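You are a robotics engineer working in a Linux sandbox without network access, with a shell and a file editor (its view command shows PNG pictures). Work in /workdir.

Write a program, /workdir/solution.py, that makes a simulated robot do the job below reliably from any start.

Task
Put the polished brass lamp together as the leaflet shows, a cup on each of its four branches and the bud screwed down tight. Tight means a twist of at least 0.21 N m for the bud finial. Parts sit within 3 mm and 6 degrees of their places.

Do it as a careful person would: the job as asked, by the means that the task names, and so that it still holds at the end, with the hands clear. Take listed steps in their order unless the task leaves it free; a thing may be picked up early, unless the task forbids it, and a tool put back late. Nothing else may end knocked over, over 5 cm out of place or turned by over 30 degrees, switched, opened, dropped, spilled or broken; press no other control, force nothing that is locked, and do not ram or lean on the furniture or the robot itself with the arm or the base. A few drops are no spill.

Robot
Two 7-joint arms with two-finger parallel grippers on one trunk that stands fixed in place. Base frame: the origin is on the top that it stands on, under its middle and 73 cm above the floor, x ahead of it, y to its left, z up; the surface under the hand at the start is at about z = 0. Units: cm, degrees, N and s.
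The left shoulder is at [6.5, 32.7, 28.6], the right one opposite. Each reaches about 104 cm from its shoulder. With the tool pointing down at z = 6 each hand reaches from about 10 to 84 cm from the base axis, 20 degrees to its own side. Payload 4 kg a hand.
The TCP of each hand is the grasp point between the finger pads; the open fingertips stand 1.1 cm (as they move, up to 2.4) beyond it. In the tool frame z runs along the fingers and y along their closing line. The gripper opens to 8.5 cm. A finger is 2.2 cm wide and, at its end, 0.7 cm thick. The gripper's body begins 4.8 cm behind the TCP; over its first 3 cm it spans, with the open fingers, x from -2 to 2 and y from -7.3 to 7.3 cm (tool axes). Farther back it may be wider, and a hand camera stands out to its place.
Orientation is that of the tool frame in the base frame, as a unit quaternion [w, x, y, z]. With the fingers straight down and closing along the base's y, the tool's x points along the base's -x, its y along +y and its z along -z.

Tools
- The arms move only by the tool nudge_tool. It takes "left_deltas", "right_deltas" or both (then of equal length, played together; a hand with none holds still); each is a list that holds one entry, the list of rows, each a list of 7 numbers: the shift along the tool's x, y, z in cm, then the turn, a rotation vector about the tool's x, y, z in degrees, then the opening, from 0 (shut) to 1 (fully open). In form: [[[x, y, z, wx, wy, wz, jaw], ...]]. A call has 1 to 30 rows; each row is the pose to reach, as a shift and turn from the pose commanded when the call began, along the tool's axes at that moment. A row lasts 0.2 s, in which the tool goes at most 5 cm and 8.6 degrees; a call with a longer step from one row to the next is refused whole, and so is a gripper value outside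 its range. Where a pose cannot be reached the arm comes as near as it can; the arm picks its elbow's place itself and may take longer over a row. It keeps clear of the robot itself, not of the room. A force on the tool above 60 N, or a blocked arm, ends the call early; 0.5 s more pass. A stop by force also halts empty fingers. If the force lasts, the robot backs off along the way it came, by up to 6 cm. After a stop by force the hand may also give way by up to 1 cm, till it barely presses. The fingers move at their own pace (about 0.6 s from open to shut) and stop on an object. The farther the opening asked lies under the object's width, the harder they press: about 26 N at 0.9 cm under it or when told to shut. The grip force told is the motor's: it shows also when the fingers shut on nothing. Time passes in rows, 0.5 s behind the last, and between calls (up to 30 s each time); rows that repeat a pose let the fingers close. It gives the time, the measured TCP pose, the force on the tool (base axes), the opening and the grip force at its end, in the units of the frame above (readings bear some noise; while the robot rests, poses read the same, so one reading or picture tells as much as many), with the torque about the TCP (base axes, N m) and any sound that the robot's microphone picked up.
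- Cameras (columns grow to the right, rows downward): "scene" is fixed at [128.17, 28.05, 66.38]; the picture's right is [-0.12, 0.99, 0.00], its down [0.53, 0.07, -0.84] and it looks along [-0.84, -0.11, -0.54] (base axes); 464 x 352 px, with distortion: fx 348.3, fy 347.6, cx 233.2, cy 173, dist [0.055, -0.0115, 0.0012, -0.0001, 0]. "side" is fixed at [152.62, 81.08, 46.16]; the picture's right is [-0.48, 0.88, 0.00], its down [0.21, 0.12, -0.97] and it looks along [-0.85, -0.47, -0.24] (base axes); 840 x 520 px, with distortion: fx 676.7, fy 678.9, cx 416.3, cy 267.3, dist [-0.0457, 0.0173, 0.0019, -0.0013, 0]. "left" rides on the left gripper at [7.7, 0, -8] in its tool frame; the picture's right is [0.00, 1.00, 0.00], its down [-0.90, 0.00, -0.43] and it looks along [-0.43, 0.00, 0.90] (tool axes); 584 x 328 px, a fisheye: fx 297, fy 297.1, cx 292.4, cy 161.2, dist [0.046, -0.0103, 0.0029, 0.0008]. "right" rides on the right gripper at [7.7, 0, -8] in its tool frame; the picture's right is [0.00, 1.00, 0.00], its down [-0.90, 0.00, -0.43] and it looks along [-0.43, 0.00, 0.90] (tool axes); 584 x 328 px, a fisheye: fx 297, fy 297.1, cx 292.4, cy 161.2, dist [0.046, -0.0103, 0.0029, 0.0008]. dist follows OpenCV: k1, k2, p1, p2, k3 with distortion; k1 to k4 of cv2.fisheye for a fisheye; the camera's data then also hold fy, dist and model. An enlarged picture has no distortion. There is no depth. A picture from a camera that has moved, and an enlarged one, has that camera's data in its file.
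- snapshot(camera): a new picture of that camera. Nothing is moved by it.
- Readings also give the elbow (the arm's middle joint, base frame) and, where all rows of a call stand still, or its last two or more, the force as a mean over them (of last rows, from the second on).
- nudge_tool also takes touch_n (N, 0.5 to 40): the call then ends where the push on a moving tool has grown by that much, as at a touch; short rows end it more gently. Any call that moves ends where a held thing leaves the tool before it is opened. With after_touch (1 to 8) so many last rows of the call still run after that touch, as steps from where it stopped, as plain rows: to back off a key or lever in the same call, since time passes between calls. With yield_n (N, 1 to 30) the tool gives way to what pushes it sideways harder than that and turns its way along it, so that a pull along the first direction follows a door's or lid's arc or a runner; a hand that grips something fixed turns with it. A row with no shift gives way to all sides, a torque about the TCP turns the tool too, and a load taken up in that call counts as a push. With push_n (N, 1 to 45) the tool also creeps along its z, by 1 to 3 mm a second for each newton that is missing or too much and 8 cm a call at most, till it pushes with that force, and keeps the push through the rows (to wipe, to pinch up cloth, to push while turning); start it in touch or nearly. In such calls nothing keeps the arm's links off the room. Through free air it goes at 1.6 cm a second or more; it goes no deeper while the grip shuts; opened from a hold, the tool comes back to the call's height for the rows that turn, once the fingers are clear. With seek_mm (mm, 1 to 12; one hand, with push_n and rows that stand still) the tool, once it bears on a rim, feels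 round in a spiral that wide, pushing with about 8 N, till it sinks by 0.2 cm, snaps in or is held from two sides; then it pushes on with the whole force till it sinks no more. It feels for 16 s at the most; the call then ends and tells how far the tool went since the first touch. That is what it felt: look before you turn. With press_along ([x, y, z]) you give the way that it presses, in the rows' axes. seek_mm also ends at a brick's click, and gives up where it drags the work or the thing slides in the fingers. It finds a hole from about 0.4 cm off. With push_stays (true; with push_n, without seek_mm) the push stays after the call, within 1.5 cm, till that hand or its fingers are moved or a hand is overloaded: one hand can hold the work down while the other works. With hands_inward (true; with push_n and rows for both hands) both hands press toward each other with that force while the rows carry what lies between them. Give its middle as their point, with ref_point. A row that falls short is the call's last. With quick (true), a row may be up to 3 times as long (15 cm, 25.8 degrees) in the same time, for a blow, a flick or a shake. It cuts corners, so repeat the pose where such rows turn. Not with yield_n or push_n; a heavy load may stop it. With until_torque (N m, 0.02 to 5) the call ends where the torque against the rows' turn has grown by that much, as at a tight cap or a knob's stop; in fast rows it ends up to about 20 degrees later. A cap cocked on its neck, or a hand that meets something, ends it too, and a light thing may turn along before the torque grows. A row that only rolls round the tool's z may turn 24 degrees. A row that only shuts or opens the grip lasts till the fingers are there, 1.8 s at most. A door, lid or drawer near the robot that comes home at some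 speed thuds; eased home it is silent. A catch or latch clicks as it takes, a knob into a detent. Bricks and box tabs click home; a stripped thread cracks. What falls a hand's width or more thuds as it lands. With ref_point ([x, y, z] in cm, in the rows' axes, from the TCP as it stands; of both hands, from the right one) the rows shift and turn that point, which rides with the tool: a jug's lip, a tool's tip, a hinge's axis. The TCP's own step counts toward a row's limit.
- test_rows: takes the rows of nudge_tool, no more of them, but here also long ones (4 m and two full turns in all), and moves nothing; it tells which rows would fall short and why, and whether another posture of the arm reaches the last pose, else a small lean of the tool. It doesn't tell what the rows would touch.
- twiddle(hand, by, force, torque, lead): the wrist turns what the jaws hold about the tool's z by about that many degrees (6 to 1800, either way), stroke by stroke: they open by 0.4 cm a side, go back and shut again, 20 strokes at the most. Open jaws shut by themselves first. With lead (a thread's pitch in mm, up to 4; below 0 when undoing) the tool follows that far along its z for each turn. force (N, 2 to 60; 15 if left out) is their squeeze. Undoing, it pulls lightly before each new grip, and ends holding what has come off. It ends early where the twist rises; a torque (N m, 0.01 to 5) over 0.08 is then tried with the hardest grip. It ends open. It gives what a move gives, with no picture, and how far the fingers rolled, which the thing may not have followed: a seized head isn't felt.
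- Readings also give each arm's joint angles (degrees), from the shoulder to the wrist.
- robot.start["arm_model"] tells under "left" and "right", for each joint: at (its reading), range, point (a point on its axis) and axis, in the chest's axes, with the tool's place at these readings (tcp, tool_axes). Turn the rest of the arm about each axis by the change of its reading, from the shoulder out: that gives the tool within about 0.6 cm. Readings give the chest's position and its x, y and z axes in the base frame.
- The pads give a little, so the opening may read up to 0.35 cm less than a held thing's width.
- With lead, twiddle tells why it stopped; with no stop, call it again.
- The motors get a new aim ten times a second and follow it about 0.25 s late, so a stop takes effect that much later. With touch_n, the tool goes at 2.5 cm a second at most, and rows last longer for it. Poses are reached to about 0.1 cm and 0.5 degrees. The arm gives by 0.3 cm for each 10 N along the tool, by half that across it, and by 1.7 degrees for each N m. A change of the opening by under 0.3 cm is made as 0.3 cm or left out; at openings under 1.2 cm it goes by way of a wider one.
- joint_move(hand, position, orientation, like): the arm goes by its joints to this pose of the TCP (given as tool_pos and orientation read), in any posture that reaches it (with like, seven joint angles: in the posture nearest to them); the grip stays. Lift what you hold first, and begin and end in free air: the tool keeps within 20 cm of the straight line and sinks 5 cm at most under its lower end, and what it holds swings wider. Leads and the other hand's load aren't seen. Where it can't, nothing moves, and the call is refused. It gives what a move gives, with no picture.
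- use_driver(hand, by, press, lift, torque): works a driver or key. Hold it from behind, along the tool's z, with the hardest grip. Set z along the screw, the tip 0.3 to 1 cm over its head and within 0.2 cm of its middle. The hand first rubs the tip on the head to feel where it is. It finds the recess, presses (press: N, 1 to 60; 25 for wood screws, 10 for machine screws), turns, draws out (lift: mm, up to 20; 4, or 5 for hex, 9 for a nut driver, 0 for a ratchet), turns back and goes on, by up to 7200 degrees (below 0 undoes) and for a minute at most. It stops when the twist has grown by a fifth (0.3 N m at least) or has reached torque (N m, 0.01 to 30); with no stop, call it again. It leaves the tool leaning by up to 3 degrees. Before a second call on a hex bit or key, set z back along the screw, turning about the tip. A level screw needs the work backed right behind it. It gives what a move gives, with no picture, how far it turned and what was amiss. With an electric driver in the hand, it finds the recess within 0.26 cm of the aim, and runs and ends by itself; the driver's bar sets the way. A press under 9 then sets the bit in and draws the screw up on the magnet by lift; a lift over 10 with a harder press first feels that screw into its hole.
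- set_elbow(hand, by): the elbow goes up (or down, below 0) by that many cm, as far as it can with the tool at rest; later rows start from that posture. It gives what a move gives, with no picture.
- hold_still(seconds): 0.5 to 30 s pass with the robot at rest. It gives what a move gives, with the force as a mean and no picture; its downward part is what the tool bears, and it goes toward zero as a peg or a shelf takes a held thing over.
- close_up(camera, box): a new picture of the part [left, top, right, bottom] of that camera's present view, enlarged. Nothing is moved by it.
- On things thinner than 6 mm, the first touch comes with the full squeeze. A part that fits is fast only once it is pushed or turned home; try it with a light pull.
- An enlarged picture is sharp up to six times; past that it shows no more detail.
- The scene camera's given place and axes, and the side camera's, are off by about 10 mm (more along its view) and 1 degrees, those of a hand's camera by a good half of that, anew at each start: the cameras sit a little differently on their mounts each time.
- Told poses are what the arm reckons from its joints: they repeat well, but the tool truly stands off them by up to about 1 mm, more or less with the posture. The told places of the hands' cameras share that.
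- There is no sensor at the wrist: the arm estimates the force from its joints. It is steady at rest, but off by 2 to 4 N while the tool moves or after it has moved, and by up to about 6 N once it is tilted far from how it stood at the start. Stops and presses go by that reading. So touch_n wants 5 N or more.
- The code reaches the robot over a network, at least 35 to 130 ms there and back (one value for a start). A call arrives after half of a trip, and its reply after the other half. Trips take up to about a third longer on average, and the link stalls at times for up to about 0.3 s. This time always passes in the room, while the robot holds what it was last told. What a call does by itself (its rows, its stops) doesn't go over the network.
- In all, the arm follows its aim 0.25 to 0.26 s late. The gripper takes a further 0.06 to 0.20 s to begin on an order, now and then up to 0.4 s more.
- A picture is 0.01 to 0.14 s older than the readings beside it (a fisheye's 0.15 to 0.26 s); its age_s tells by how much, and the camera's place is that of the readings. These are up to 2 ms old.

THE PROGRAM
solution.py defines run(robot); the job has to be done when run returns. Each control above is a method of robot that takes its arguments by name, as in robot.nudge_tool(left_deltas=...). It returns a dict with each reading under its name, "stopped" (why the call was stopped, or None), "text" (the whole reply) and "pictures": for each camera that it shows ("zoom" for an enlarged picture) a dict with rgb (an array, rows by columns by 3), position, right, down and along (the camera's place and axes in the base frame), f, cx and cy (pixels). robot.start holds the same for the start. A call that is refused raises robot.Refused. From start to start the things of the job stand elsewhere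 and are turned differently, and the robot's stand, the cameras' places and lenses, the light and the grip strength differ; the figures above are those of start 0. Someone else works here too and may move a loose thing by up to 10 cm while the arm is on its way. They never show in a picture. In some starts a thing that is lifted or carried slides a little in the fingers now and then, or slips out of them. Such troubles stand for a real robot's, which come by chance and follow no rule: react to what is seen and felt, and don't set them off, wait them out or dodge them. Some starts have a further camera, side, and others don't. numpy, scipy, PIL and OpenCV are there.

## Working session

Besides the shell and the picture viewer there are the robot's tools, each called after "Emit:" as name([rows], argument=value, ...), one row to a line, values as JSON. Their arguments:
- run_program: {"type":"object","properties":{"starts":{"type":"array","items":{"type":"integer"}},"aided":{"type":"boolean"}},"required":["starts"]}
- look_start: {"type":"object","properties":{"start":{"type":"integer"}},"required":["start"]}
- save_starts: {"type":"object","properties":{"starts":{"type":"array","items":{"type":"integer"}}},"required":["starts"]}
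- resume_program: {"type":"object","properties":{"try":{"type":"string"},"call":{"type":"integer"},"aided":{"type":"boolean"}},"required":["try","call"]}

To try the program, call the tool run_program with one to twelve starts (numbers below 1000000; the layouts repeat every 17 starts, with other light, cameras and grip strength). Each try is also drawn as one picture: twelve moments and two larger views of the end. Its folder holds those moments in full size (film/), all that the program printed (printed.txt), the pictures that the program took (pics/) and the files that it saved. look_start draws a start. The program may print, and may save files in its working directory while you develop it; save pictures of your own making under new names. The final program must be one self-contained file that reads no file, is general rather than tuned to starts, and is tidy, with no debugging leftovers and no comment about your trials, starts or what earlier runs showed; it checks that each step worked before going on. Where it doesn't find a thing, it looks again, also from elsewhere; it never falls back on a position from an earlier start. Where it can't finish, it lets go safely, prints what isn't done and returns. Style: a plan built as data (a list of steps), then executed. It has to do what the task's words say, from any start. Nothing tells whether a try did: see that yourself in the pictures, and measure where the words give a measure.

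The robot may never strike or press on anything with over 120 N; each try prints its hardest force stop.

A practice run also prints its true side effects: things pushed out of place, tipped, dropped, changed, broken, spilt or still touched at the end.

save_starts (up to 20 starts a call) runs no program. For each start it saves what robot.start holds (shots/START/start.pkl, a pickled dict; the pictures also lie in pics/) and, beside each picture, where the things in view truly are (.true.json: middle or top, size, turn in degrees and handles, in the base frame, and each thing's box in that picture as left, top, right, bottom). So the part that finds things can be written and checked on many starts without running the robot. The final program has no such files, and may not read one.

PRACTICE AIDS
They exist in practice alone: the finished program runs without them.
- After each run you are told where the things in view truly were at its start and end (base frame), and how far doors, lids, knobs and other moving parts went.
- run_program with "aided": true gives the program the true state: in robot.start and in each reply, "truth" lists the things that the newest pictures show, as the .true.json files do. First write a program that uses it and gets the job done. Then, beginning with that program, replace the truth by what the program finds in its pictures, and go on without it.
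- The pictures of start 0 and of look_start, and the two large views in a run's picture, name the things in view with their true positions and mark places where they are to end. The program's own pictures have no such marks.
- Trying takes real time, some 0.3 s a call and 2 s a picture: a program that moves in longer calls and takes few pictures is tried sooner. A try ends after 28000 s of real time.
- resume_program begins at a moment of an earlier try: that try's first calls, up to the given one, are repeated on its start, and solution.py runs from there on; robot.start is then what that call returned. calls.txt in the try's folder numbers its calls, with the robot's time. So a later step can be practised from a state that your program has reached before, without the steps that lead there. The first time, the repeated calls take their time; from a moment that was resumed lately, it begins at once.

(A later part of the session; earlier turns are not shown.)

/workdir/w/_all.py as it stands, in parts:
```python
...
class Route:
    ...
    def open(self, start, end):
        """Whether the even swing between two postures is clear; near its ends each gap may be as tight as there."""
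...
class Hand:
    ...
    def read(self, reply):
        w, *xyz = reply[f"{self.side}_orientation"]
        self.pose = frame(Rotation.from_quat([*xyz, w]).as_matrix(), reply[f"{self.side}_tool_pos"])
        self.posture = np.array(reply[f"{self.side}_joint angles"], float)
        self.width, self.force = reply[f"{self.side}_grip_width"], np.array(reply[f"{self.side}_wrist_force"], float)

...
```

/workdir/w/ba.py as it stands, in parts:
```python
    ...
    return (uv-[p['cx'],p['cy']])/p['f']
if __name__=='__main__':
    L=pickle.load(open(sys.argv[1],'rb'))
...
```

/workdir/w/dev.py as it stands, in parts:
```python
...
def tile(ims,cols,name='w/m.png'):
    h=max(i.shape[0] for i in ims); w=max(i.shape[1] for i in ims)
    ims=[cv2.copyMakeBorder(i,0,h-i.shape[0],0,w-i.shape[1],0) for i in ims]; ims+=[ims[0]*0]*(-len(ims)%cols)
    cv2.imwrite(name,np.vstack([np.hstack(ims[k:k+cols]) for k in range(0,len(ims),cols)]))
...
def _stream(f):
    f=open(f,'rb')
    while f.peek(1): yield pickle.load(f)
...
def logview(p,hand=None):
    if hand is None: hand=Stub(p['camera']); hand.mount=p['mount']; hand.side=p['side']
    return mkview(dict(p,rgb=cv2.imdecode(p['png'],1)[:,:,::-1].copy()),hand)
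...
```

```bash
cd /workdir && sed -n 23p runs/025_start2/trace.txt; sed -n 732,1166p runs/025_start2/trace.txt | grep -avE 'joint . q' | cut -c1-200 | head -90
```

```text
found [('hub', [47.6, 27.0, 1.9], 0, np.True_), ('stout stem', [45.3, 39.6, 2.8], 0, np.True_), ('cup', [58.1, 15.2, 1.7], 62, np.False_), ('branch', [11.2, -3.2, 1.1], 89, np.False_), ('branch', [44.8, -1.7, 0.7], 90, np.False_), ('cup', [54.6, 33.1, 2.2], 0, np.True_), ('dish', [52.0, 47.7, 2.0], 0, np.True_), ('bud', [59.6, 26.4, 2.0], 106, np.False_), ('branch', [17.0, -17.1, 1.5], 90, np.False_), ('cup', [59.8, 37.2, 2.2], 0, np.True_), ('cup', [63.4, 31.5, 2.2], 0, np.True_), ('branch', [13.8, -23.5, 1.5], 90, np.False_), ('slim stem', [69.6, 23.5, 1.3], 87, np.False_)]
STEP branch 3
CHECKPOINT 1386
   #1387 2457s/3560 nudge r [0.0, 0.0, 0.0, 0.0, 0.0, 0.0, 1.0]  -> [35.74, 19.5, 22.88] F [1.6, 1.2, 1.5] w 8.51 
   take right (48.07 0.31 0.43) z[-0.69 0.72 0.00] x[-0.72 -0.69 0.07] lean 90 w 5.18 cost 11.8 tool [-0.05 -0.05 -1.  ]
   #1479 2593s/3727 nudge r [0.0, 0.0, 0.0, 0.0, 0.0, 0.0, 0.8]  -> [51.05, 28.59, 22.11] F [-0.2, -1.5, 0.9] w 6.8 
      locate branch [-0.    0.11 -0.11 -0.   -0.34 -0.62] support 0.66 brass 0.92 [48.16  0.23  0.54] v 409
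   #1483 2601s/3738 nudge r [0.09, -0.02, 4.54, 0.48, -0.4, 0.34, 0.8]  -> [43.21, -2.65, 5.84] F [0.6, -0.1, 0.5] w 6.8 
      locate branch [-0.    0.05 -0.   -0.02 -0.32 -0.73] support 0.55 brass 0.93 [48.16  0.23  0.51] v 410
   #1486 2603s/3741 nudge r [0.01, 0.05, 0.98, 0.55, -0.48, 0.32, 0.8]  -> [43.12, -2.8, 4.85] F [1.9, 0.6, 2.9] w 6.8 
   #1487 2606s/3744 nudge r [0.0, -0.0, 2.5, 0.0, 0.0, 0.0, 0.8] {'touch_n': 8} -> [43.06, -2.82, 2.41] F [1.0, -0.1, 0.4] w 6.8 
   #1488 2607s/3745 nudge r [0.0, 0.0, 0.0, 0.0, 0.0, 0.0, 0.0]  -> [43.05, -2.83, 2.42] F [0.6, -0.2, 0.6] w 5.25 
   #1489 2609s/3748 nudge r [0.2, 0.24, -6.99, 0.0, 0.0, 0.0, 0.0]  -> [43.15, -2.83, 9.4] F [0.5, 0.1, 0.1] w 5.25 
      measure branch [ 0.06 -0.02 -0.04 -0.27  0.95 -0.26] support 0.64 [48.19  0.17  7.5 ] v 411
CHECKPOINT 1491
   #1587 joint_move REFUSED it found no way there; nothing moved {'hand': '', 'position': [44.0, -16.0, 26.0], 'orientation': [0.3, -0.4, 0.7, 0.5], 'like': [-18.9, 37.6, -0.0, 115.0, -66.5, 85.1, -55
      measure branch [-0.1  -0.    0.05 -0.27 -0.38 -0.  ] support 0.54 [ 50.03 -14.45  25.39] v 438
   #1592 2805s/4039 nudge r [0.1, 0.01, -0.06, 0.27, 0.38, 0.0, 0.0]  -> [43.95, -16.05, 25.94] F [0.7, -2.1, -1.0] w 5.25 
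   #1593 2807s/4041 nudge l [0.0, 0.0, 0.0, 0.0, 0.0, 0.0, 0.27]  -> [24.02, 53.99, 45.95] F [2.0, -1.0, -2.0] w 2.27 
      locate branch [-0.08 -0.06  0.16  1.12  0.19  0.87] support 0.51 brass 0.84 [ 50.02 -14.39  25.48] v 439
   #1598 2815s/4053 nudge l [0.05, -0.17, 4.35, -1.12, 0.19, -0.86, 0.27]  -> [47.05, -12.64, 31.64] F [-1.5, -2.2, -1.2] w 2.27 
      locate branch [-0.03 -0.01  0.09 -0.36  0.99 -0.17] support 0.53 brass 0.84 [ 50.03 -14.35  25.57] v 440
   #1601 2817s/4057 nudge l [-0.08, 0.02, 0.94, 0.37, 0.99, 0.17, 0.27]  -> [47.07, -12.89, 30.8] F [0.6, -0.9, -0.3] w 2.27 
   #1602 2820s/4060 nudge l [-0.0, 0.0, 2.5, 0.0, 0.0, 0.0, 0.27] {'touch_n': 8} -> [47.63, -13.52, 28.44] F [0.0, -1.6, -0.2] w 2.27 
   #1603 2821s/4062 nudge l [0.0, 0.0, 0.0, 0.0, 0.0, 0.0, 0.0]  -> [47.64, -13.53, 28.43] F [-0.3, -2.2, -0.1] w 0.8 
   #1604 2822s/4064 nudge r [0.0, 0.0, 0.0, 0.0, 0.0, 0.0, 0.8]  -> [43.97, -16.05, 25.96] F [1.4, -2.3, -0.8] w 6.8 
   #1605 2824s/4067 nudge r [0.0, 0.0, -8.0, 0.0, 0.0, 0.0, 0.8]  -> [43.94, -23.85, 28.05] F [1.1, -1.7, 0.6] w 6.8 
      measure branch [ 0.02 -0.01 -0.01 -0.36  0.42 -0.21] support 0.56 [ 50.07 -14.31  25.56] v 441
CHECKPOINT 1608
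   #1609 2833s/4081 nudge r [0.0, 0.0, 0.0, 0.0, 0.0, 0.0, 1.0]  -> [24.03, -53.98, 46.04] F [0.9, -1.0, 1.0] w 8.51 
      measure branch [ 0.03  0.03 -0.04 -0.02 -0.01  0.21] support 0.53 [33.05 15.69 25.39] v 468
      locate foot [-0.01 -0.01  0.    0.    0.02  0.04] support 0.52 brass 0.81 [34.78 15.23  0.02] v 469
      locate hub [-0.02  0.1  -0.01  0.04 -0.01 -0.12] support 0.55 brass 0.87 [34.86 15.34  9.4 ] v 469
   #1711 3001s/4406 nudge l [0.05, -0.05, 10.33, 0.02, 0.01, -0.13, 0.0]  -> [31.24, 16.2, 18.39] F [-0.5, -1.1, -1.2] w 0.8 
      measure branch [-0.17  0.02 -0.97 -0.21 43.78  0.91] support 0.34 [34.57 15.28 18.26] v 470
      locate hub [-0.03 -0.1   0.04 -0.22  0.1   0.18] support 0.57 brass 0.93 [34.82 15.25  9.44] v 473
      locate hub [ 0.02  0.1  -0.05  0.05 -0.01 -0.  ] support 0.58 brass 0.88 [34.86 15.35  9.39] v 471
      locate hub [-0.02  0.    0.01 -0.    0.02  0.02] support 0.67 brass 0.93 [34.8  15.26  9.45] v 473
      locate branch [-0.01  0.07  0.02  1.5   0.28 -2.76] support 0.17 brass 0.35 [34.55 15.22 18.28] v 473
   #1719 3016s/4437 nudge l [-0.56, 0.09, 1.87, 0.15, -43.78, -1.08, 0.0]  -> [30.49, 16.3, 17.42] F [-8.5, 1.2, 22.9] w 0.8 
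   #1720 3017s/4439 nudge l [0.1, -0.0, -0.09, 0.0, 0.0, 0.0, 0.0]  -> [30.5, 16.31, 17.41] F [-10.1, 0.1, 22.4] w 0.8 
   #1721 3018s/4441 nudge l [0.09, -0.01, -0.08, 0.0, 0.0, 0.0, 0.0]  -> [30.51, 16.3, 17.41] F [-12.5, 1.6, 22.9] w 0.8 
   #1722 3019s/4444 nudge l [2.85, 0.07, 3.08, -0.0, 0.0, -0.0, 0.0] {'touch_n': 6} -> [30.54, 16.31, 17.4] F [0.8, -1.0, 1.6] w 0.8 stopped in row 2 (left hand): TOUCH; 
      short 3.30
   #1723 3019s/4447 nudge l [0.81, -0.02, 0.38, 0.14, -2.0, -0.16, 0.0]  -> [30.54, 16.31, 17.4] F [-11.2, 0.8, 23.0] w 0.8 
   #1724 3020s/4449 nudge l [0.19, -0.05, -0.17, 0.0, 0.0, 0.0, 0.0]  -> [30.56, 16.31, 17.41] F [-15.1, 1.9, 24.3] w 0.8 
   #1725 3021s/4451 nudge l [0.17, -0.05, -0.16, 0.0, 0.0, 0.0, 0.0]  -> [30.84, 16.25, 17.5] F [-17.4, 3.1, 26.8] w 0.8 
   #1726 3022s/4453 nudge l [2.83, 0.05, 3.11, -0.0, 0.0, 0.0, 0.0] {'touch_n': 6} -> [30.81, 16.25, 17.43] F [-0.3, -0.6, 0.4] w 0.8 stopped in row 2 (left hand): TOUCH; 
      short 3.35
   #1727 3023s/4455 nudge l [0.33, 0.07, 0.85, -0.01, -2.38, -0.44, 0.0]  -> [30.76, 16.23, 17.45] F [2.4, 1.5, 22.2] w 0.8 
   #1728 3024s/4458 nudge l [-0.26, 0.0, 0.24, 0.0, 0.0, 0.0, 0.0]  -> [30.77, 16.23, 17.45] F [8.6, 1.7, 21.0] w 0.8 
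   #1729 3024s/4460 nudge l [-0.27, 0.01, 0.24, 0.0, 0.0, 0.0, 0.0]  -> [30.68, 16.21, 17.46] F [14.9, -1.4, 20.2] w 0.8 
   #1730 3025s/4463 nudge l [2.85, 0.04, 3.08, 0.0, -0.0, 0.0, 0.0] {'touch_n': 6} -> [30.77, 16.21, 17.44] F [0.3, -2.8, 0.9] w 0.8 stopped in row 2 (left hand): TOUCH; 
      short 3.33
   #1731 3026s/4466 nudge l [0.56, -0.22, 0.66, 0.47, -1.65, -0.06, 0.0]  -> [30.78, 16.22, 17.41] F [-1.6, -5.1, 21.2] w 0.8 
   #1732 3027s/4468 nudge l [-0.1, -0.22, 0.09, 0.0, 0.0, 0.0, 0.0]  -> [30.79, 16.23, 17.41] F [-0.1, -9.6, 21.2] w 0.8 
   #1733 3028s/4471 nudge l [-0.11, -0.21, 0.1, 0.0, 0.0, 0.0, 0.0]  -> [30.78, 16.3, 17.41] F [1.1, -14.2, 21.0] w 0.8 
   #1734 3028s/4474 nudge l [2.82, 0.05, 3.11, 0.0, 0.0, -0.0, 0.0] {'touch_n': 6} -> [30.77, 16.32, 17.39] F [-1.5, -0.3, 0.9] w 0.8 stopped in row 2 (left hand): TOUCH; 
      short 3.31
   #1735 3029s/4476 nudge l [0.44, 0.27, 0.69, -0.13, -2.47, -0.39, 0.0]  -> [30.74, 16.28, 17.43] F [-2.6, 5.5, 23.2] w 0.8 
   #1736 3030s/4478 nudge l [-0.14, 0.2, 0.13, 0.0, 0.0, 0.0, 0.0]  -> [30.72, 16.21, 17.45] F [2.5, 9.1, 22.4] w 0.8 
   #1737 3031s/4480 nudge l [-0.14, 0.15, 0.12, 0.0, 0.0, 0.0, 0.0]  -> [30.67, 16.18, 17.45] F [5.7, 9.9, 21.9] w 0.8 
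   #1738 3032s/4483 nudge l [2.84, 0.03, 3.09, 0.0, 0.0, 0.0, 0.0] {'touch_n': 6} -> [30.71, 16.15, 17.41] F [0.6, -2.7, 1.6] w 0.8 stopped in row 2 (left hand): TOUCH; 
      short 3.33
   #1739 3032s/4486 nudge l [0.42, -0.25, 0.74, 1.22, -2.23, 0.42, 0.0]  -> [30.66, 16.24, 17.46] F [-2.7, -5.6, 23.4] w 0.8 
   #1740 3033s/4488 nudge l [-0.13, -0.18, 0.13, 0.0, 0.0, 0.0, 0.0]  -> [30.66, 16.27, 17.46] F [1.2, -9.9, 22.3] w 0.8 
   #1741 3034s/4491 nudge l [-0.13, -0.16, 0.12, 0.0, 0.0, 0.0, 0.0]  -> [30.68, 16.31, 17.48] F [4.4, -13.4, 21.5] w 0.8 
   #1742 3035s/4494 nudge l [2.86, 0.07, 3.08, 0.0, -0.0, 0.0, 0.0] {'touch_n': 6} -> [30.72, 16.3, 17.44] F [1.1, -2.2, 0.2] w 0.8 stopped in row 2 (left hand): TOUCH; 
      short 3.34
   #1743 3036s/4497 nudge l [0.66, 0.2, 0.56, -0.35, -1.95, -0.46, 0.0]  -> [30.71, 16.27, 17.45] F [-3.2, 3.5, 22.8] w 0.8 
   #1744 3036s/4499 nudge l [0.02, 0.13, -0.02, 0.0, 0.0, 0.0, 0.0]  -> [30.69, 16.24, 17.44] F [-3.9, 7.0, 22.8] w 0.8 
   #1745 3037s/4501 nudge l [0.04, 0.1, -0.04, 0.0, 0.0, 0.0, 0.0]  -> [30.68, 16.2, 17.44] F [-5.0, 9.3, 21.8] w 0.8 
   #1746 3038s/4503 nudge l [2.84, 0.05, 3.09, -0.0, 0.0, 0.0, 0.0] {'touch_n': 6} -> [30.76, 16.21, 17.45] F [1.2, -1.2, -0.1] w 0.8 stopped in row 2 (left hand): TOUCH; 
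      short 3.35
   #1747 3043s/4514 nudge l [-7.03, -0.11, -7.67, 0.0, 0.0, 0.0, 0.0]  -> [30.67, 16.26, 27.87] F [-0.6, -1.4, -2.3] w 0.8 
PRINT branch 3: the branch did not find its way in
TROUBLE the branch did not find its way in
CHECKPOINT 1747
   #1748 3045s/4517 nudge l [-5.5, -0.08, -6.0, 0.0, 0.0, 0.0, 0.0]  -> [30.69, 16.23, 35.96] F [0.0, -0.9, -1.6] w 0.8 
      lamp support 0.47 (34.69 15.26 0.03) z[0.00 -0.00 1.00] x[1.00 0.01 -0.00]
      crown [-0.04 -0.04 -0.03  0.05  0.59 -0.49] support 0.53 v 478
      measure branch [ 0.14 -0.01 -0.04 -0.17 -1.69  0.56] support 0.34 [51.48 -7.    8.65] v 505
   #1870 3230s/4873 nudge l [2.59, 0.08, 4.23, 0.17, 1.69, -0.56, 0.0]  -> [48.86, -8.49, 5.84] F [-0.5, -1.7, 0.4] w 0.8 
   #1871 3231s/4876 nudge l [1.46, 0.06, 2.39, 0.0, -0.0, -0.0, 0.0] {'touch_n': 6} -> [48.92, -8.49, 5.63] F [-0.7, -1.7, 1.1] w 0.8 stopped in row 3 (left hand): TOUCH; 
   #1872 3232s/4877 nudge l [0.0, 0.0, 0.0, 0.0, 0.0, 0.0, 0.27]  -> [48.92, -8.48, 5.62] F [-0.6, -2.1, 0.9] w 2.24 
   #1873 3234s/4880 nudge l [-0.0, 0.0, -8.0, 0.0, 0.0, 0.0, 0.27]  -> [52.51, -6.46, 12.42] F [-1.0, -3.4, -1.2] w 2.24 
      locate branch [ 0.4  -0.16 -0.21  0.11 -3.28 -1.3 ] support 0.25 brass 0.56 [51.09 -7.07  3.28] v 506
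CHECKPOINT 1875
   #1876 3236s/4884 nudge l [0.0, 0.0, 0.0, 0.0, 0.0, 0.0, 1.0]  -> [52.49, -6.48, 12.42] F [-0.9, -3.6, -0.8] w 8.51 
   take right (51.09 -7.07 3.28) z[-0.12 -0.07 0.99] x[-0.87 -0.47 -0.14] lean 0 w 0.7 cost 5.8 tool [ 0.12  0.07 -0.99]
   #1969 3416s/5102 nudge r [0.0, 0.0, 0.0, 0.0, 0.0, 0.0, 0.27]  -> [23.97, -54.07, 45.99] F [1.5, -0.2, 1.0] w 2.27 
```

```bash
cd /workdir && cat src/j_plan.py
```

```text
# ------------------------------------------------------------------------------------------------- gripping

BACK, RISE = 8.0, 7.0       # how far a hand comes in along its fingers, and how far it lifts a part
# Turned parts are gripped at these heights and widths, the first of them for choice.
BANDS = {STOUT: [(2.07, 4.25)], HUB: [(1.25, 5.8)], SLIM: [(3.95, 2.6), (2.3, 2.3)], DISH: [(1.5, 2.2)],
         BUD: [(1.2, 3.05), (3.1, 2.3)], CUP: [(2.45, 4.3), (0.1, 2.4)]}
# A branch that lies flat is gripped by its edges: x, z, the slope of the closing line, the width, and the cost.
EDGES = [(0, -1, 0, 1.02, 0), (4.79, 1.23, -79, 4.06, 1), (5.4, 1.84, -42.5, 4.75, 1.5), (5.87, 1.27, 40, 5.18, 2),
         (3.8, 2.46, -43, 1.57, 2), (7.3, 2.3, 0, 1.78, 4)]


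@dataclass(eq=False)
class Grip:
    """The tool's pose in a part's frame, the widths of the shut and the open fingers, and what the grip is good for."""
    tool: np.ndarray
    width: float
    opening: float
    cost: float
    final: bool
    slack: float = 0.0      # how far it may cut into the berths of things


def pinches(shape, point, closing, toward, width, leans, cost, final=-1, depths=(1.5, 0.9, 0.55)):
    """Grips about a point, the fingers pointing one way or leaning from it; up to the final lean they may seat it."""
    upright = frame(np.column_stack([np.cross(closing, toward), closing, toward]))
    for lean, depth, offset in product(leans, depths, (0, 0.45, -0.45)):
        tool = shift(point) @ turn(lean * closing) @ upright @ shift((offset, 0, depth - fingertip(width)))
        skin = apply(inverse(tool), shape.skin[::3])
        if fingers(round(width + 0.25, 1)).distance(skin).min() < 0 or skin[abs(skin[:, 0]) < 2.5, 2].min() < -4.2:
            continue
        for play, flip in product((0.8, 0.35), (0, 180)):
            opening = round(width + 2 * play, 1)
            if fingers(opening).distance(np.concatenate([skin, skin + Z, skin + 2 * Z])).min() > 0.12:
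                camera_below = (tool @ turn(flip * Z))[2, 0] < -0.4 and abs(lean) <= final
                drawbacks = (abs(lean - leans[0]) / 40 + 2.5 * (1 - depth / depths[0]) + abs(offset) + 3 * (0.8 - play)
                             + 1.5 * camera_below)
                yield Grip(tool @ turn(flip * Z), width, opening, cost + drawbacks, abs(lean) <= final)


@lru_cache
def grips(shape):
    found = []
    if shape is BRANCH:
        for x, z, cost in ((2.2, 1.5, 0), (3.5, 1.3, 1)):
            found += pinches(shape, (x, 0, z), Y, -Z, 0.7, (20, 0, 10, 35, 50, 70, 90, -20, -45), cost, 90)
        found += pinches(shape, (5.3, 0, -0.2), Y, -Z, 0.7, (0, 20, -20, 45, -45, 70, -70), 1, depths=(0.9,))
        for side, (x, z, slope, width, cost) in product((1, -1), EDGES):
            found += pinches(shape, (x, 0, z), apply(turn(-slope * Y), X), side * Y, width, (0, 15, -15, 30, -30), cost,
                             depths=(0.5, 0.3, 0.15))
        return found
    leans = (50, 40, 60, 75, 90, 0, 20) if shape in (STOUT, HUB) else (0, 15, 30, 45, 60, 70, 80, 90, 105)
    for rank, (height, width) in enumerate(BANDS[shape]):
        found += pinches(shape, height * Z, Y, -Z, width, (*leans, 120, 135), 3 * rank,
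                         105 if shape is BUD else -1 if rank else 90, (1.5, 0.9, 0.55, 0.3))
    return found


def alike(shape, pose):
    """The poses in which a part fills the same room; for a turned one, the first has its y level."""
    if shape is BRANCH:
        return pose[None]
    level = np.degrees(np.arctan2(pose[2, 1], pose[2, 0])) if pose[2, 2] < 0.999 else 0
    return np.array([pose @ turn((level + spin) * Z) for spin in range(0, 360, 15)])


def stances(hand, contacts, grip, rise, obstacles):
    """Where the hand can come in open to each pose and go up shut, or the other way about.

    Gives, for both flips of the wrist, the cost and the postures at the outer and at the upper end.
    """
    costs, ends = np.full((len(contacts), 2), np.inf), np.zeros((2, len(contacts), 2, 7))
    live, room = np.flatnonzero(contacts[:, 2, 2] < 0.3), np.full(len(contacts), 0.6)
    path = [(shift(up * Z), np.eye(4), grip.width) for up in np.linspace(0, rise, int(rise / 2.5) + 1)]
    path[1:1] = [(np.eye(4), shift(-back * Z), grip.opening) for back in (0, 1.5, 4, BACK)]
    for before, after, width in path:
        tools, spheres = before @ contacts[live] @ after, hand_spheres(round(width, 1))
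        room[live] = np.minimum(room[live], hand_gaps(tools, spheres, obstacles, GRAZE, 0.6).min(0))
        live = live[room[live] >= -grip.slack]
        if not len(live):
            return costs, ends
    postures, strain = hand.arm.solve(np.array([contacts[live] @ shift(-BACK * Z), shift(rise * Z) @ contacts[live],
                                                contacts[live]]))
    strain = np.where(np.ptp(postures, axis=0).max(-1) < 50, strain.max(0), np.inf).reshape(len(live), 2, -1)
    postures = postures.reshape(3, len(live), 2, -1, 7)
    for swivel in np.argsort(strain, axis=-1).transpose(2, 0, 1)[:4]:
        n, flip = np.nonzero(np.isinf(costs[live]) & np.isfinite(np.take_along_axis(strain, swivel[..., None], -1)[..., 0]))
        if len(n):
            clear = hand.arm.link_gaps(postures[:, n, flip, swivel[n, flip]], obstacles, GRAZE).min((0, 1)) > 1
            n, flip = n[clear], flip[clear]
            costs[live[n], flip] = strain[n, flip, swivel[n, flip]] + 3 * (0.6 - room[live[n]])
            ends[:, live[n], flip] = postures[:2, n, flip, swivel[n, flip]]
    return costs, ends


@dataclass
class Stance:
    """One way for a hand to use a grip: the part's pose, and the arm's postures behind the grip and above it."""
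    hand: Hand
    grip: Grip
    pose: np.ndarray
    outer: np.ndarray
    upper: np.ndarray
    cost: float

    @property
    def contact(self):
        return self.pose @ self.grip.tool


class Reach:
    """How a hand can use each of some grips on a part at each of some poses, with either flip of its wrist."""

    def __init__(self, hand, poses, choice, rise, without=None, alone=True):
        obstacles = hand.scene.things(without, hand.held, hand.other.held) + [hand.other.parked()] * alone
        self.hand, self.poses, self.grips = hand, np.array(poses), list(choice)
        costs, ends = np.full((len(choice), len(poses), 2), np.inf), np.zeros((2, len(choice), len(poses), 2, 7))
        for size in {(grip.width, grip.opening) for grip in choice}:
            group = [k for k, grip in enumerate(choice) if (grip.width, grip.opening) == size]
            contacts = self.poses @ np.array([choice[k].tool for k in group])[:, None]
            cost, end = stances(hand, contacts.reshape(-1, 4, 4), choice[group[0]], rise, obstacles)
            costs[group], ends[:, group] = cost.reshape(len(group), -1, 2), end.reshape(2, len(group), -1, 2, 7)
        self.costs = costs.reshape(len(choice), 2 * len(poses))
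        self.outer, self.upper = ends.reshape(2, len(choice), 2 * len(poses), 7)

    def feasible(self):
        return [grip for grip, costs in zip(self.grips, self.costs) if np.isfinite(costs).any()]

    def onward(self, grip, postures):
        """The least cost of carrying the part to one of the poses, from each of the postures."""
        if grip not in self.grips:
            return np.full(len(postures), np.inf)
        k = self.grips.index(grip)
        return np.min(self.costs[k] + cdist(postures, self.upper[k], "chebyshev") / 60, axis=1)

    def ranked(self, extra=0):
        """The stances, the cheapest first, with extra costs by grip and by pose and flip."""
        costs = self.costs + extra
        for k, n in zip(*np.unravel_index(np.argsort(costs, axis=None), costs.shape)):
            if np.isfinite(costs[k, n]):
                yield Stance(self.hand, self.grips[k], self.poses[n // 2], self.outer[k, n], self.upper[k, n], costs[k, n])

    def nearest(self, extra=0):
        """The stances, ranked also by their grips and by the way to them, with extra costs by pose."""
        return self.ranked(np.repeat(extra + np.zeros(len(self.poses)), 2) + abs(self.upper - self.hand.posture).max(-1) / 60
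                           + np.reshape([grip.cost for grip in self.grips], (-1, 1)))


@lru_cache(maxsize=None)
def compatible(giving, taking):
    """Whether one hand can come in and grip a part while the other holds it, and the first can then draw back."""
    def clear(giver_width, go, taker_width, come):
        giver, width = giving.tool @ shift(-go * Z), round(giver_width, 1)
        return clearance(placed(taking.tool @ shift(-come * Z), hand_spheres(round(taker_width, 1))),
                         [Thing(fingers(width), giver, 0.45), Balls(placed(giver, hand_spheres(width)), 0.45)]) >= 0

    return all(clear(giving.width, 0, taking.opening, back) and clear(giving.opening, back, taking.width, 0)
               for back in (0, 1.2, 2.5, 5))


def free_spots(scene, part):
    """Level places with room for a part and the fingers around it, the handiest first."""
    spots = np.array([(x, y, 0) for x, y in product(np.arange(12, 70, 3.0), np.arange(-54, 55, 3.0))])
    ring = (part.shape.radius + 1) * Lathe.spokes(1, 0.5)
    levels = scene.ground((spots[:, None] + ring).reshape(-1, 3)).reshape(len(spots), -1)
    spots[:, 2] = levels[:, 0]
    room = np.min([thing.distance(spots + height * Z) for thing, height in product(scene.things(part), (1.2, 4))
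                   if thing.shape is not PARTS_BOARD], axis=0) - part.shape.radius
    costs = np.linalg.norm(spots - (42, 0, 0), axis=1) / 10 - np.minimum(room, 10) / 2
    costs[(np.ptp(levels, axis=1) > 0) | (scene.table.distance(*spots.T[:2]) > -9) | (room < 3)] = np.inf
    found = []
    while np.isfinite(costs.min()) and len(found) < 6:
        found.append(spots[costs.argmin()])
        costs[np.linalg.norm(spots - found[-1], axis=1) < 9] = np.inf
    return found


# ------------------------------------------------------------------------------------------------- planning

HOME = 0.2      # the height above its seat up to which a part counts as home


@dataclass
class Seat:
    """Where a kind of part is to sit on a thing, and how far it goes down from where the two first meet."""
    shape: Shape
    base: Thing
    at: np.ndarray
    depth: float

    @property
    def pose(self):
        return tipped(self.base.pose @ self.at, Z, self.depth * Z)

    @property
    def rise(self):
        """The height above the seat at which the part is clear of the rod's top."""
        return FOOT.height + 3.5 - apply(self.pose, self.shape.corners)[:, 2].min()

    @property
    def near(self):
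        """The height above the seat from which the part, once let go, slides home by itself."""
        return HOME if self.shape is BRANCH else np.clip(self.depth / 2.5, HOME, 0.8)

    def offset(self, pose):
        """How far a part at this pose is beside the seat, and how far above it."""
        gap = (pose - self.pose)[:3, 3]
        return np.linalg.norm(gap[:2]), gap[2]

    def matched(self, pose):
        """The seat's pose, turned about its axis like this one if the part is round."""
        x = (inverse(self.pose) @ tipped(pose, Z))[:2, 0]
        return self.pose @ turn(np.degrees(np.arctan2(x[1], x[0])) * (self.shape is not BRANCH) * Z)

    def reach(self, hand, choice):
        return Reach(hand, alike(self.shape, self.pose), [grip for grip in choice if grip.final], self.rise)


def takers(giving, seating):
    """The best few grips with which the other hand can take a part over and then seat it."""
    ranked = sorted(seating.feasible(), key=lambda grip: grip.cost + seating.costs[seating.grips.index(grip)].min())
    return list(islice((grip for grip in ranked if compatible(giving, grip)), 6))


def rests(scene, part, ways):
    """Poses in which the part can be left in free places, and the cost of each."""
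    poses = [(shift(spot) @ pose, rank / 2) for rank, spot in enumerate(free_spots(scene, part)) for way in ways
             for yawed in way[::1 if part.shape is BRANCH else 6 if way[0][2, 2] > 0.99 else 2]
             for pose in alike(part.shape, yawed)]
    return np.array([pose for pose, _ in poses]), np.array([cost for _, cost in poses])


def choose(hands, parts, seat, failed):
    """The part to take next, of some that are alike, and the stance for it; or none.

    It is best to seat the part with the same grip; else it is passed to the other hand, stood upright, or just
    brought into the open. Grips near the poses of the tool that have failed are put last.
    """
    scene, shape = hands[0].scene, parts[0].shape
    takings = [(part, Reach(hand, alike(shape, part.pose), grips(shape), RISE, part))
               for part, hand in product(parts, hands)]

    def usable(hand):
        return list(dict.fromkeys(grip for _, taking in takings if taking.hand is hand for grip in taking.feasible()))

    seating = cache(lambda hand: seat.reach(hand, grips(shape) if shape is BRANCH else usable(hand)))
    standing = cache(lambda hand: Reach(hand, rests(scene, parts[0], resting(shape)[:1])[0][:48], usable(hand), RISE))
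    passable = cache(lambda hand, grip: shape is BRANCH and bool(takers(grip, seating(hand.other))))
    tiers = {0: lambda hand, grip, postures: seating(hand).onward(grip, postures),
             8: lambda hand, grip, postures: 0 if passable(hand, grip) else np.inf,
             12: lambda hand, grip, postures: standing(hand).onward(grip, postures),
             24: lambda hand, grip, postures: 0}
    options = []
    for surcharge, onward in list(tiers.items())[0 if shape is seat.shape else 2:]:
        if any(stance.cost < surcharge + 3 for _, stance in options):
            break
        for part, taking in takings:
            extra = np.full(taking.costs.shape, np.inf)
            for grip in taking.feasible():
                k, contacts = taking.grips.index(grip), np.repeat(taking.poses @ grip.tool, 2, axis=0)
                extra[k] = surcharge + grip.cost + onward(taking.hand, grip, taking.upper[k]) + sum(
                    12 * (abs(contacts - pose)[:, :3] < (0.4, 0.4, 0.4, 1.5)).all((1, 2)) for pose in failed)
            options += [(part, stance) for stance in islice(taking.ranked(extra), 1)]
    return min(options, key=lambda option: option[1].cost, default=None)


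def meetings(giver, seat):
    """Where one hand can hold its part out to the other: pairs of its posture and the taker's stance, best first."""
    taker, scene = giver.other, giver.scene
    seating = seat.reach(taker, grips(seat.shape))
    choice = takers(giver.as_held, seating)
    tools = np.array([shift(spot) @ facing(-bearing(azimuth, slant), X) @ turn(roll * Z) for spot, azimuth, slant, roll
                      in product([(48, 0, 24), (44, 16, 26), (44, -16, 26), (36, 0, 36)], range(0, 360, 30), (25, 50, 75),
                                 range(0, 360, 30))])
    postures, costs = giver.postures(tools, scene.things(giver.held))
    fair = np.flatnonzero(costs < 4)
    if not choice or not len(fair):
        return
    taking = Reach(taker, tools[fair] @ giver.hold, choice, 0, giver.held, alone=False)
    extra = [grip.cost + seating.onward(grip, upper) + np.repeat(costs[fair], 2) for grip, upper in zip(choice, taking.upper)]
    for stance in islice(taking.ranked(extra), 200):
        posture = postures[fair[abs(taking.poses - stance.pose).sum((1, 2)).argmin()]]
        held_out = Balls(giver.arm.bulk(posture), 2)
        if clearance(taker.arm.bulk(np.array([stance.outer, stance.upper])), [held_out]).min() > 0:
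            yield posture, stance
```

```bash
cd /workdir && cat w/dev.py | head -90; ls runs/025_start2 | head -30; cat w/devtail.py | head -120
```

```text
import sys, pickle, time, glob, json, os
os.chdir('/workdir')
_src=''.join(open(f).read() for f in sorted(glob.glob('/workdir/src/[a-z]_*.py')))
open('/workdir/w/_all.py','w').write(_src); exec(compile(_src,'/workdir/w/_all.py','exec'))
np.set_printoptions(suppress=True,linewidth=200,precision=3)
class Stub:
    def __init__(s,camera,width=8.5): s.camera=camera; s.mount=np.eye(4); s.width=width
def mkview(p,hand):
    hand.width=p['w']; v=View(p,hand); v.p=p; return v
def oldlog(n):
    L=pickle.load(open(f'/workdir/runs/009_start{n}/log.pkl','rb')); S=[p for p in L if p['tag']=='station']
    hands={p['side']:Stub(inverse(p['T'])@told_camera(p)) for p in S}
    return [mkview(stitched([S[k+j] for j in (0,3,4,7,1,2,5,6)]),hands[S[k]['side']]) for k in range(0,len(S),8)],hands
def pp(pose): return '(%.2f %.2f %.2f) yaw %.1f tilt %.1f'%(*pose[:3,3],np.degrees(np.arctan2(pose[1,0],pose[0,0])),angle(pose[:3,2],Z))
def draw(view,items,scale=1,crop=None,im=None):
    if im is None: im=view.rgb[:,:,::-1].copy()
    box=(0,0,*view.size)
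    if crop:
        sh,pose=items[0]; c=view.pixels(apply(pose,sh.middle)); r=crop*view.f/apply(inverse(view.pose)@pose,sh.middle)[2]; box=(c[0]-r,c[1]-r,2*r,2*r)
    k=scale/box[2] if scale>10 else scale
    M=np.array([[k,0,-box[0]*k],[0,k,-box[1]*k]],float); im=cv2.warpAffine(im,M,(int(round(box[2]*k)),int(round(box[3]*k))),flags=cv2.INTER_CUBIC)
    for sh,pose in items:
        pr=Probe(view,sh,inverse(view.pose)@pose,.12,[view.fingers])
        if not pr.count: continue
        pl,tr=pr.match(np.zeros(pr.count),.03)
        for a,t in zip(pr.at,tr): cv2.circle(im,tuple(np.int32((a-box[:2])*k*16)),14,(0,255,0) if t>.2 else (255,0,255),-1,cv2.LINE_AA,4)
    return im
def tile(ims,cols,name='w/m.png'):
    h=max(i.shape[0] for i in ims); w=max(i.shape[1] for i in ims)
    ims=[cv2.copyMakeBorder(i,0,h-i.shape[0],0,w-i.shape[1],0) for i in ims]; ims+=[ims[0]*0]*(-len(ims)%cols)
    cv2.imwrite(name,np.vstack([np.hstack(ims[k:k+cols]) for k in range(0,len(ims),cols)]))
def calib(views,things,hands,rounds=((1.5,1,.6),COARSE)):
    # things: [(shape,pose,leeway)]
    for reaches in rounds:
        def sights(x):
            x=x.reshape(-1,6); m={h:h.mount@twist(y) for h,y in zip(hands,x)}; P=[p@twist(y) for (s,p,l),y in zip(things,x[len(hands):])]
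            return [(v,s,inverse(v.told@m[v.hand])@P[k],()) for k,(s,p,l) in enumerate(things) for v in views if v.holds(v.pixels(apply(p,s.middle)),-100)]
        x,sup=adjust(sights,[1,1,1,1.5,1.5,1.5]*len(hands)+[a for t in things for a in t[2]],reaches); x=x.reshape(-1,6)
        for h,y in zip(hands,x): h.mount=h.mount@twist(y)
        things=[(s,p@twist(y),l) for (s,p,l),y in zip(things,x[len(hands):])]
    return things,sup
def reshape(sightings,piece,reach=.2):
    # least-squares shifts of a piece's corners; sightings: (view,shape,pose)
    O=piece.profile if isinstance(piece,Lathe) else piece.section; n=len(O.corners); rows=[];rhs=[];ws=[]
    for v,sh,pose in sightings:
        rel=inverse(v.pose)@pose; pr=Probe(v,sh,rel,reach,[v.fingers])
        if not pr.count: continue
        pl,tr=pr.match(np.zeros(pr.count),reach*.4); P=apply(piece.back,pr.points)
        if isinstance(piece,Lathe): q=np.c_[np.hypot(P[:,0],P[:,1]),P[:,2]]; e1=unit(P*[1,1,0]); ok=np.ones(len(P),bool)
        else: q=P[:,[0,2]]; e1=P*0+X; ok=abs(P[:,1])<piece.half+1e-6
        s=np.clip(np.einsum('nkj,kj->nk',q[:,None]-O.corners,O.sides)/np.maximum((O.sides**2).sum(1),1e-9),0,1); d=np.linalg.norm(q[:,None]-O.corners-s[...,None]*O.sides,axis=2)
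        k=d.argmin(1); s=s[np.arange(len(k)),k]; ok&=d.min(1)<1e-3
        def J(e): return np.sum((v.project(apply(rel,pr.points+1e-3*e@piece.pose[:3,:3].T))-pr.at)*pr.across,1)*pr.pixel/1e-3
        j1,j2,j3=J(e1),J(P*0+Z),J(np.sign(P[:,1:2])*Y)
        for i in np.flatnonzero(ok):
            r=np.zeros(2*n+1); r[2*k[i]:2*k[i]+2]+=(1-s[i])*np.array([j1[i],j2[i]]); k2=(k[i]+1)%n; r[2*k2:2*k2+2]+=s[i]*np.array([j1[i],j2[i]])
            if isinstance(piece,Prism): r[-1]=j3[i]
            rows.append(r); rhs.append(pl[i]); ws.append(tr[i]/(tr[i]+.25))
    Jm,b,w=map(np.array,(rows,rhs,ws)); x=np.zeros(2*n+1)
    for it in range(15):
        ww=w/(1+((Jm@x-b)/.025)**2); N=(Jm.T*ww)@Jm; x=np.linalg.solve(N+np.eye(2*n+1)*.5,Jm.T@(ww*b))
    for c,d,m in zip(O.corners,x[:-1].reshape(-1,2),np.diag(N)[:-1].reshape(-1,2)): print('  ',c,'->',(c+d).round(3),m.round())
    if isinstance(piece,Prism): print('   thickness',2*(piece.half+x[-1]))
    return O.corners+x[:-1].reshape(-1,2)

def truth(n):
    out={}
    for f in sorted(glob.glob(f'/workdir/shots/{n}/pics/*.true.json')):
        for x in json.load(open(f))['things']: out[x['name'],tuple(x['centre'])]=x
    return list(out.values())
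import types
def fake(n):
    s=pickle.load(open(f'/workdir/shots/{n}/start.pkl','rb')); rb=types.SimpleNamespace(start=s); sc=Scene(); L,R=Hand(rb,'left',sc),Hand(rb,'right',sc); L.other,R.other=R,L
    return sc,L,R
def teleport(h,q): h.posture=q; h.aim=h.pose=h.arm.forward(q)[1]
SHAPES={s.name:s for s in (FOOT,STOUT,HUB,SLIM,DISH,BUD,CUP,BRANCH,LEAFLET,PARTS_BOARD,BRANCH_BOARD,POST,ARM_BASE)}
def _stream(f):
    f=open(f,'rb')
    while f.peek(1): yield pickle.load(f)
def readlog(d): return [p for f in sorted(glob.glob(f'/workdir/runs/{d}/log*.pkl')) for p in pickle.load(open(f,'rb'))]+[p for f in sorted(glob.glob(f'/workdir/runs/{d}/log*.pks')) for p in _stream(f)]
def logview(p,hand=None):
    if hand is None: hand=Stub(p['camera']); hand.mount=p['mount']; hand.side=p['side']
    return mkview(dict(p,rgb=cv2.imdecode(p['png'],1)[:,:,::-1].copy()),hand)
def surveylog(d):
    L=readlog(d); hands={p['side']:Stub(p['camera']) for p in L}
    return [logview(p,hands[p['side']]) for p in L if p['tag'] in('station','foot')],hands
def calibrated(n):
    C=pickle.load(open('w/cal11.pkl','rb'))[n]; V,hands=surveylog(f'011_start{n}')
    for s,h in hands.items(): h.mount=C[0][s]; h.side=s
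    return V,hands,[Thing(SHAPES[k],p) for k,p in C[1]]
calls.txt
ckpt.pkl
film
film.png
log0.pks
log1.pks
log2.pks
log3.pks
log4.pks
log5.pks
log6.pks
log7.pks
log8.pks
pics
printed.txt
solution.py
trace.txt
# ---- development logging (not part of the final program)
import pickle as _pk, time as _tm
np.set_printoptions(suppress=True, linewidth=200, precision=2)
_F=open('trace.txt','w',buffering=1)
def log(*a): _F.write(' '.join(map(str,a))+'\n')
_LOG=[]; _T0=_tm.time(); TAG=['']
_vi=View.__init__
def _vinit(self,picture,hand):
    _vi(self,picture,hand); self.n=len(_LOG); _LOG.append(0)
    _store(dict({k:v for k,v in picture.items() if k!='rgb'},png=cv2.imencode('.jpg',picture['rgb'][:,:,::-1],[cv2.IMWRITE_JPEG_QUALITY,98,cv2.IMWRITE_JPEG_SAMPLING_FACTOR,cv2.IMWRITE_JPEG_SAMPLING_FACTOR_444])[1],side=hand.side,w=hand.width,T=hand.pose,q=hand.posture,camera=hand.camera,mount=hand.mount,tag=TAG[0],
        things=[(t.shape.name,t.pose) for t in hand.scene.things()],held=hand.held and (hand.held.shape.name,hand.hold)))
View.__init__=_vinit
def _store(d):
    with open('log%d.pks'%((len(_LOG)-1)//100),'ab') as f: _pk.dump(d,f)
def _save(): pass
def _pp(p): return '(%.2f %.2f %.2f) z[%.2f %.2f %.2f] x[%.2f %.2f %.2f]'%(*p[:3,3],*p[:3,2],*p[:3,0])
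class _Robot:
    def __init__(s,r): s._r=r; s.start=r.start; s.Refused=r.Refused; s.n=0
    def __getattr__(s,name):
        f=getattr(s._r,name)
        def g(**kw):
            s.n+=1
            try: r=f(**kw)
            except Exception as e:
                log('   #%d'%s.n,name,'REFUSED',e,{k:np.round(v,1).tolist() if isinstance(v,list) and name=='joint_move' else '' for k,v in kw.items()}); raise
            if name not in('close_up','snapshot','hold_still','test_rows'):
                side=kw.get('hand') or ('left' if 'left_deltas' in kw else 'right'); o={k:v for k,v in kw.items() if k not in('hand','position','orientation','like') and 'deltas' not in k}
                extra=np.round(kw[side+'_deltas'][0][-1],2).tolist() if name=='nudge_tool' else ''
                if name=='joint_move': extra='q %s dq %.0f'%(np.round(r[side+'_joint angles']).astype(int).tolist(),abs(np.array(r[side+'_joint angles'])-kw['like']).max())
                known=('clock','left','right','chest'); rest=' | '.join(l for l in r['text'].split('\n') if l and not l.startswith(known))
                log('   #%d %.0fs/%.0f'%(s.n,r['clock'],_tm.time()-_T0),name[:5],side[0],extra,o or '','->',r[side+'_tool_pos'],'F',r[side+'_wrist_force'],'w',r[side+'_grip_width'],rest.replace('the commanded pose now lies on the row\'s line, as far along as the tool got','').replace('the force on the tool changed by as much as was asked','TOUCH')[:500])
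            s.last=r; return r
        return g
_SH={s.name:s for s in (FOOT,STOUT,HUB,SLIM,DISH,BUD,CUP,BRANCH,LEAFLET,PARTS_BOARD,BRANCH_BOARD)}
_CK={}; _RESUME=None
def _checkpoint(job):
    if not job.built: return
    sc=job.scene; allt=sc.fixtures+sc.lamp+sc.loose; ix=lambda t: None if t is None else allt.index(t)
    gi=lambda h: h.held and grips(h.held.shape).index(h.grip)
    st=dict(things=[(t.shape.name,t.pose,t.berth,[ix(r) for r in t.riders],t.sure) for t in allt],counts=(len(sc.fixtures),len(sc.lamp)),table=sc.table.corners,floor=sc.floor,
        built={k:ix(t) for k,t in job.built.items()},failed=job.failed,
        hands=[dict(lens={k:v for k,v in h.lens.items() if k!='rgb'},size=h.lens['rgb'].shape,held=ix(h.held),grip=gi(h),**{k:getattr(h,k) for k in ('camera','mount','aim','opening','hold','posture')}) for h in job.hands])
    n=job.hands[0].robot.n; _CK[n]=st; log('CHECKPOINT',n); _pk.dump(_CK,open('ckpt.pkl','wb'))
def _restore(robot,st):
    robot.start=dict(robot.start,pictures={s:dict(h['lens'],rgb=np.zeros(h['size'],np.uint8)) for s,h in zip(('left','right'),st['hands'])})
    job=Job(robot); sc=job.scene; allt=[Thing(_SH[n],p,b,[],su) for n,p,b,r,su in st['things']]
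    for t,e in zip(allt,st['things']): t.riders=[allt[k] for k in e[3]]
    a,b=st['counts']; sc.fixtures,sc.lamp,sc.loose=allt[:a],allt[a:a+b],allt[a+b:]; sc.table=Outline(st['table']); sc.floor=st['floor']
    job.built={k:allt[i] for k,i in st['built'].items()}; job.failed=st['failed']
    for h,d in zip(job.hands,st['hands']):
        for k in ('camera','mount','aim','opening','hold'): setattr(h,k,d[k])
        if d['held'] is not None: h.held=allt[d['held']]; h.grip=grips(h.held.shape)[d['grip']]
    return job
def _job(robot):
    robot=_Robot(robot)
    if _RESUME is None: return robot,Job(robot)
    import base64
    n,st=_pk.loads(base64.b64decode(_RESUME)); robot.n=n
    r=robot._r.hold_still(seconds=.5); robot.n+=1; robot.start=r
    return robot,_restore(robot,st)
def brass_share(view, shape, pose, screens):
    eye=view.pose[:3,3]; pts=apply(pose,shape.skin[::4]); at=view.pixels(pts); keep=view.holds(at,2)
    for sh,p in [(view.fingers[0],view.pose@view.fingers[1]),*((t.shape,t.pose) for t in screens)]:
        b=inverse(p); keep[keep]=~sh.hides(apply(b,pts[keep]),apply(b,eye),.05)
    return view.sample(at[keep][None])[...,3].mean()/255 if keep.any() else 0
def hook(*a): pass
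def hook2(*a): pass
```

```bash
cd /workdir && cat > w/t60.py <<'E'
exec(open('w/dev.py').read())
def pick(d,ns):
    out={}
    for n in ns:
        for k,p in enumerate(_stream(f'runs/{d}/log{n//100}.pks')):
            if k==n%100: out[n]=p; break
    return out
if __name__=='__main__':
    d=sys.argv[1]; ns=list(map(int,sys.argv[2:])); P=pick(d,ns); ims=[]
    for n in ns:
        v=logview(P[n]); im=v.rgb[:,:,::-1].copy(); k=440/max(im.shape[:2]); im=cv2.resize(im,None,fx=k,fy=k,interpolation=cv2.INTER_AREA); cv2.putText(im,str(n),(5,20),0,.6,(0,0,255),2); ims.append(im)
    tile(ims,3)
E
python w/t60.py 025_start2 441 468 470 471 473 505
```

```text
(no output)
```

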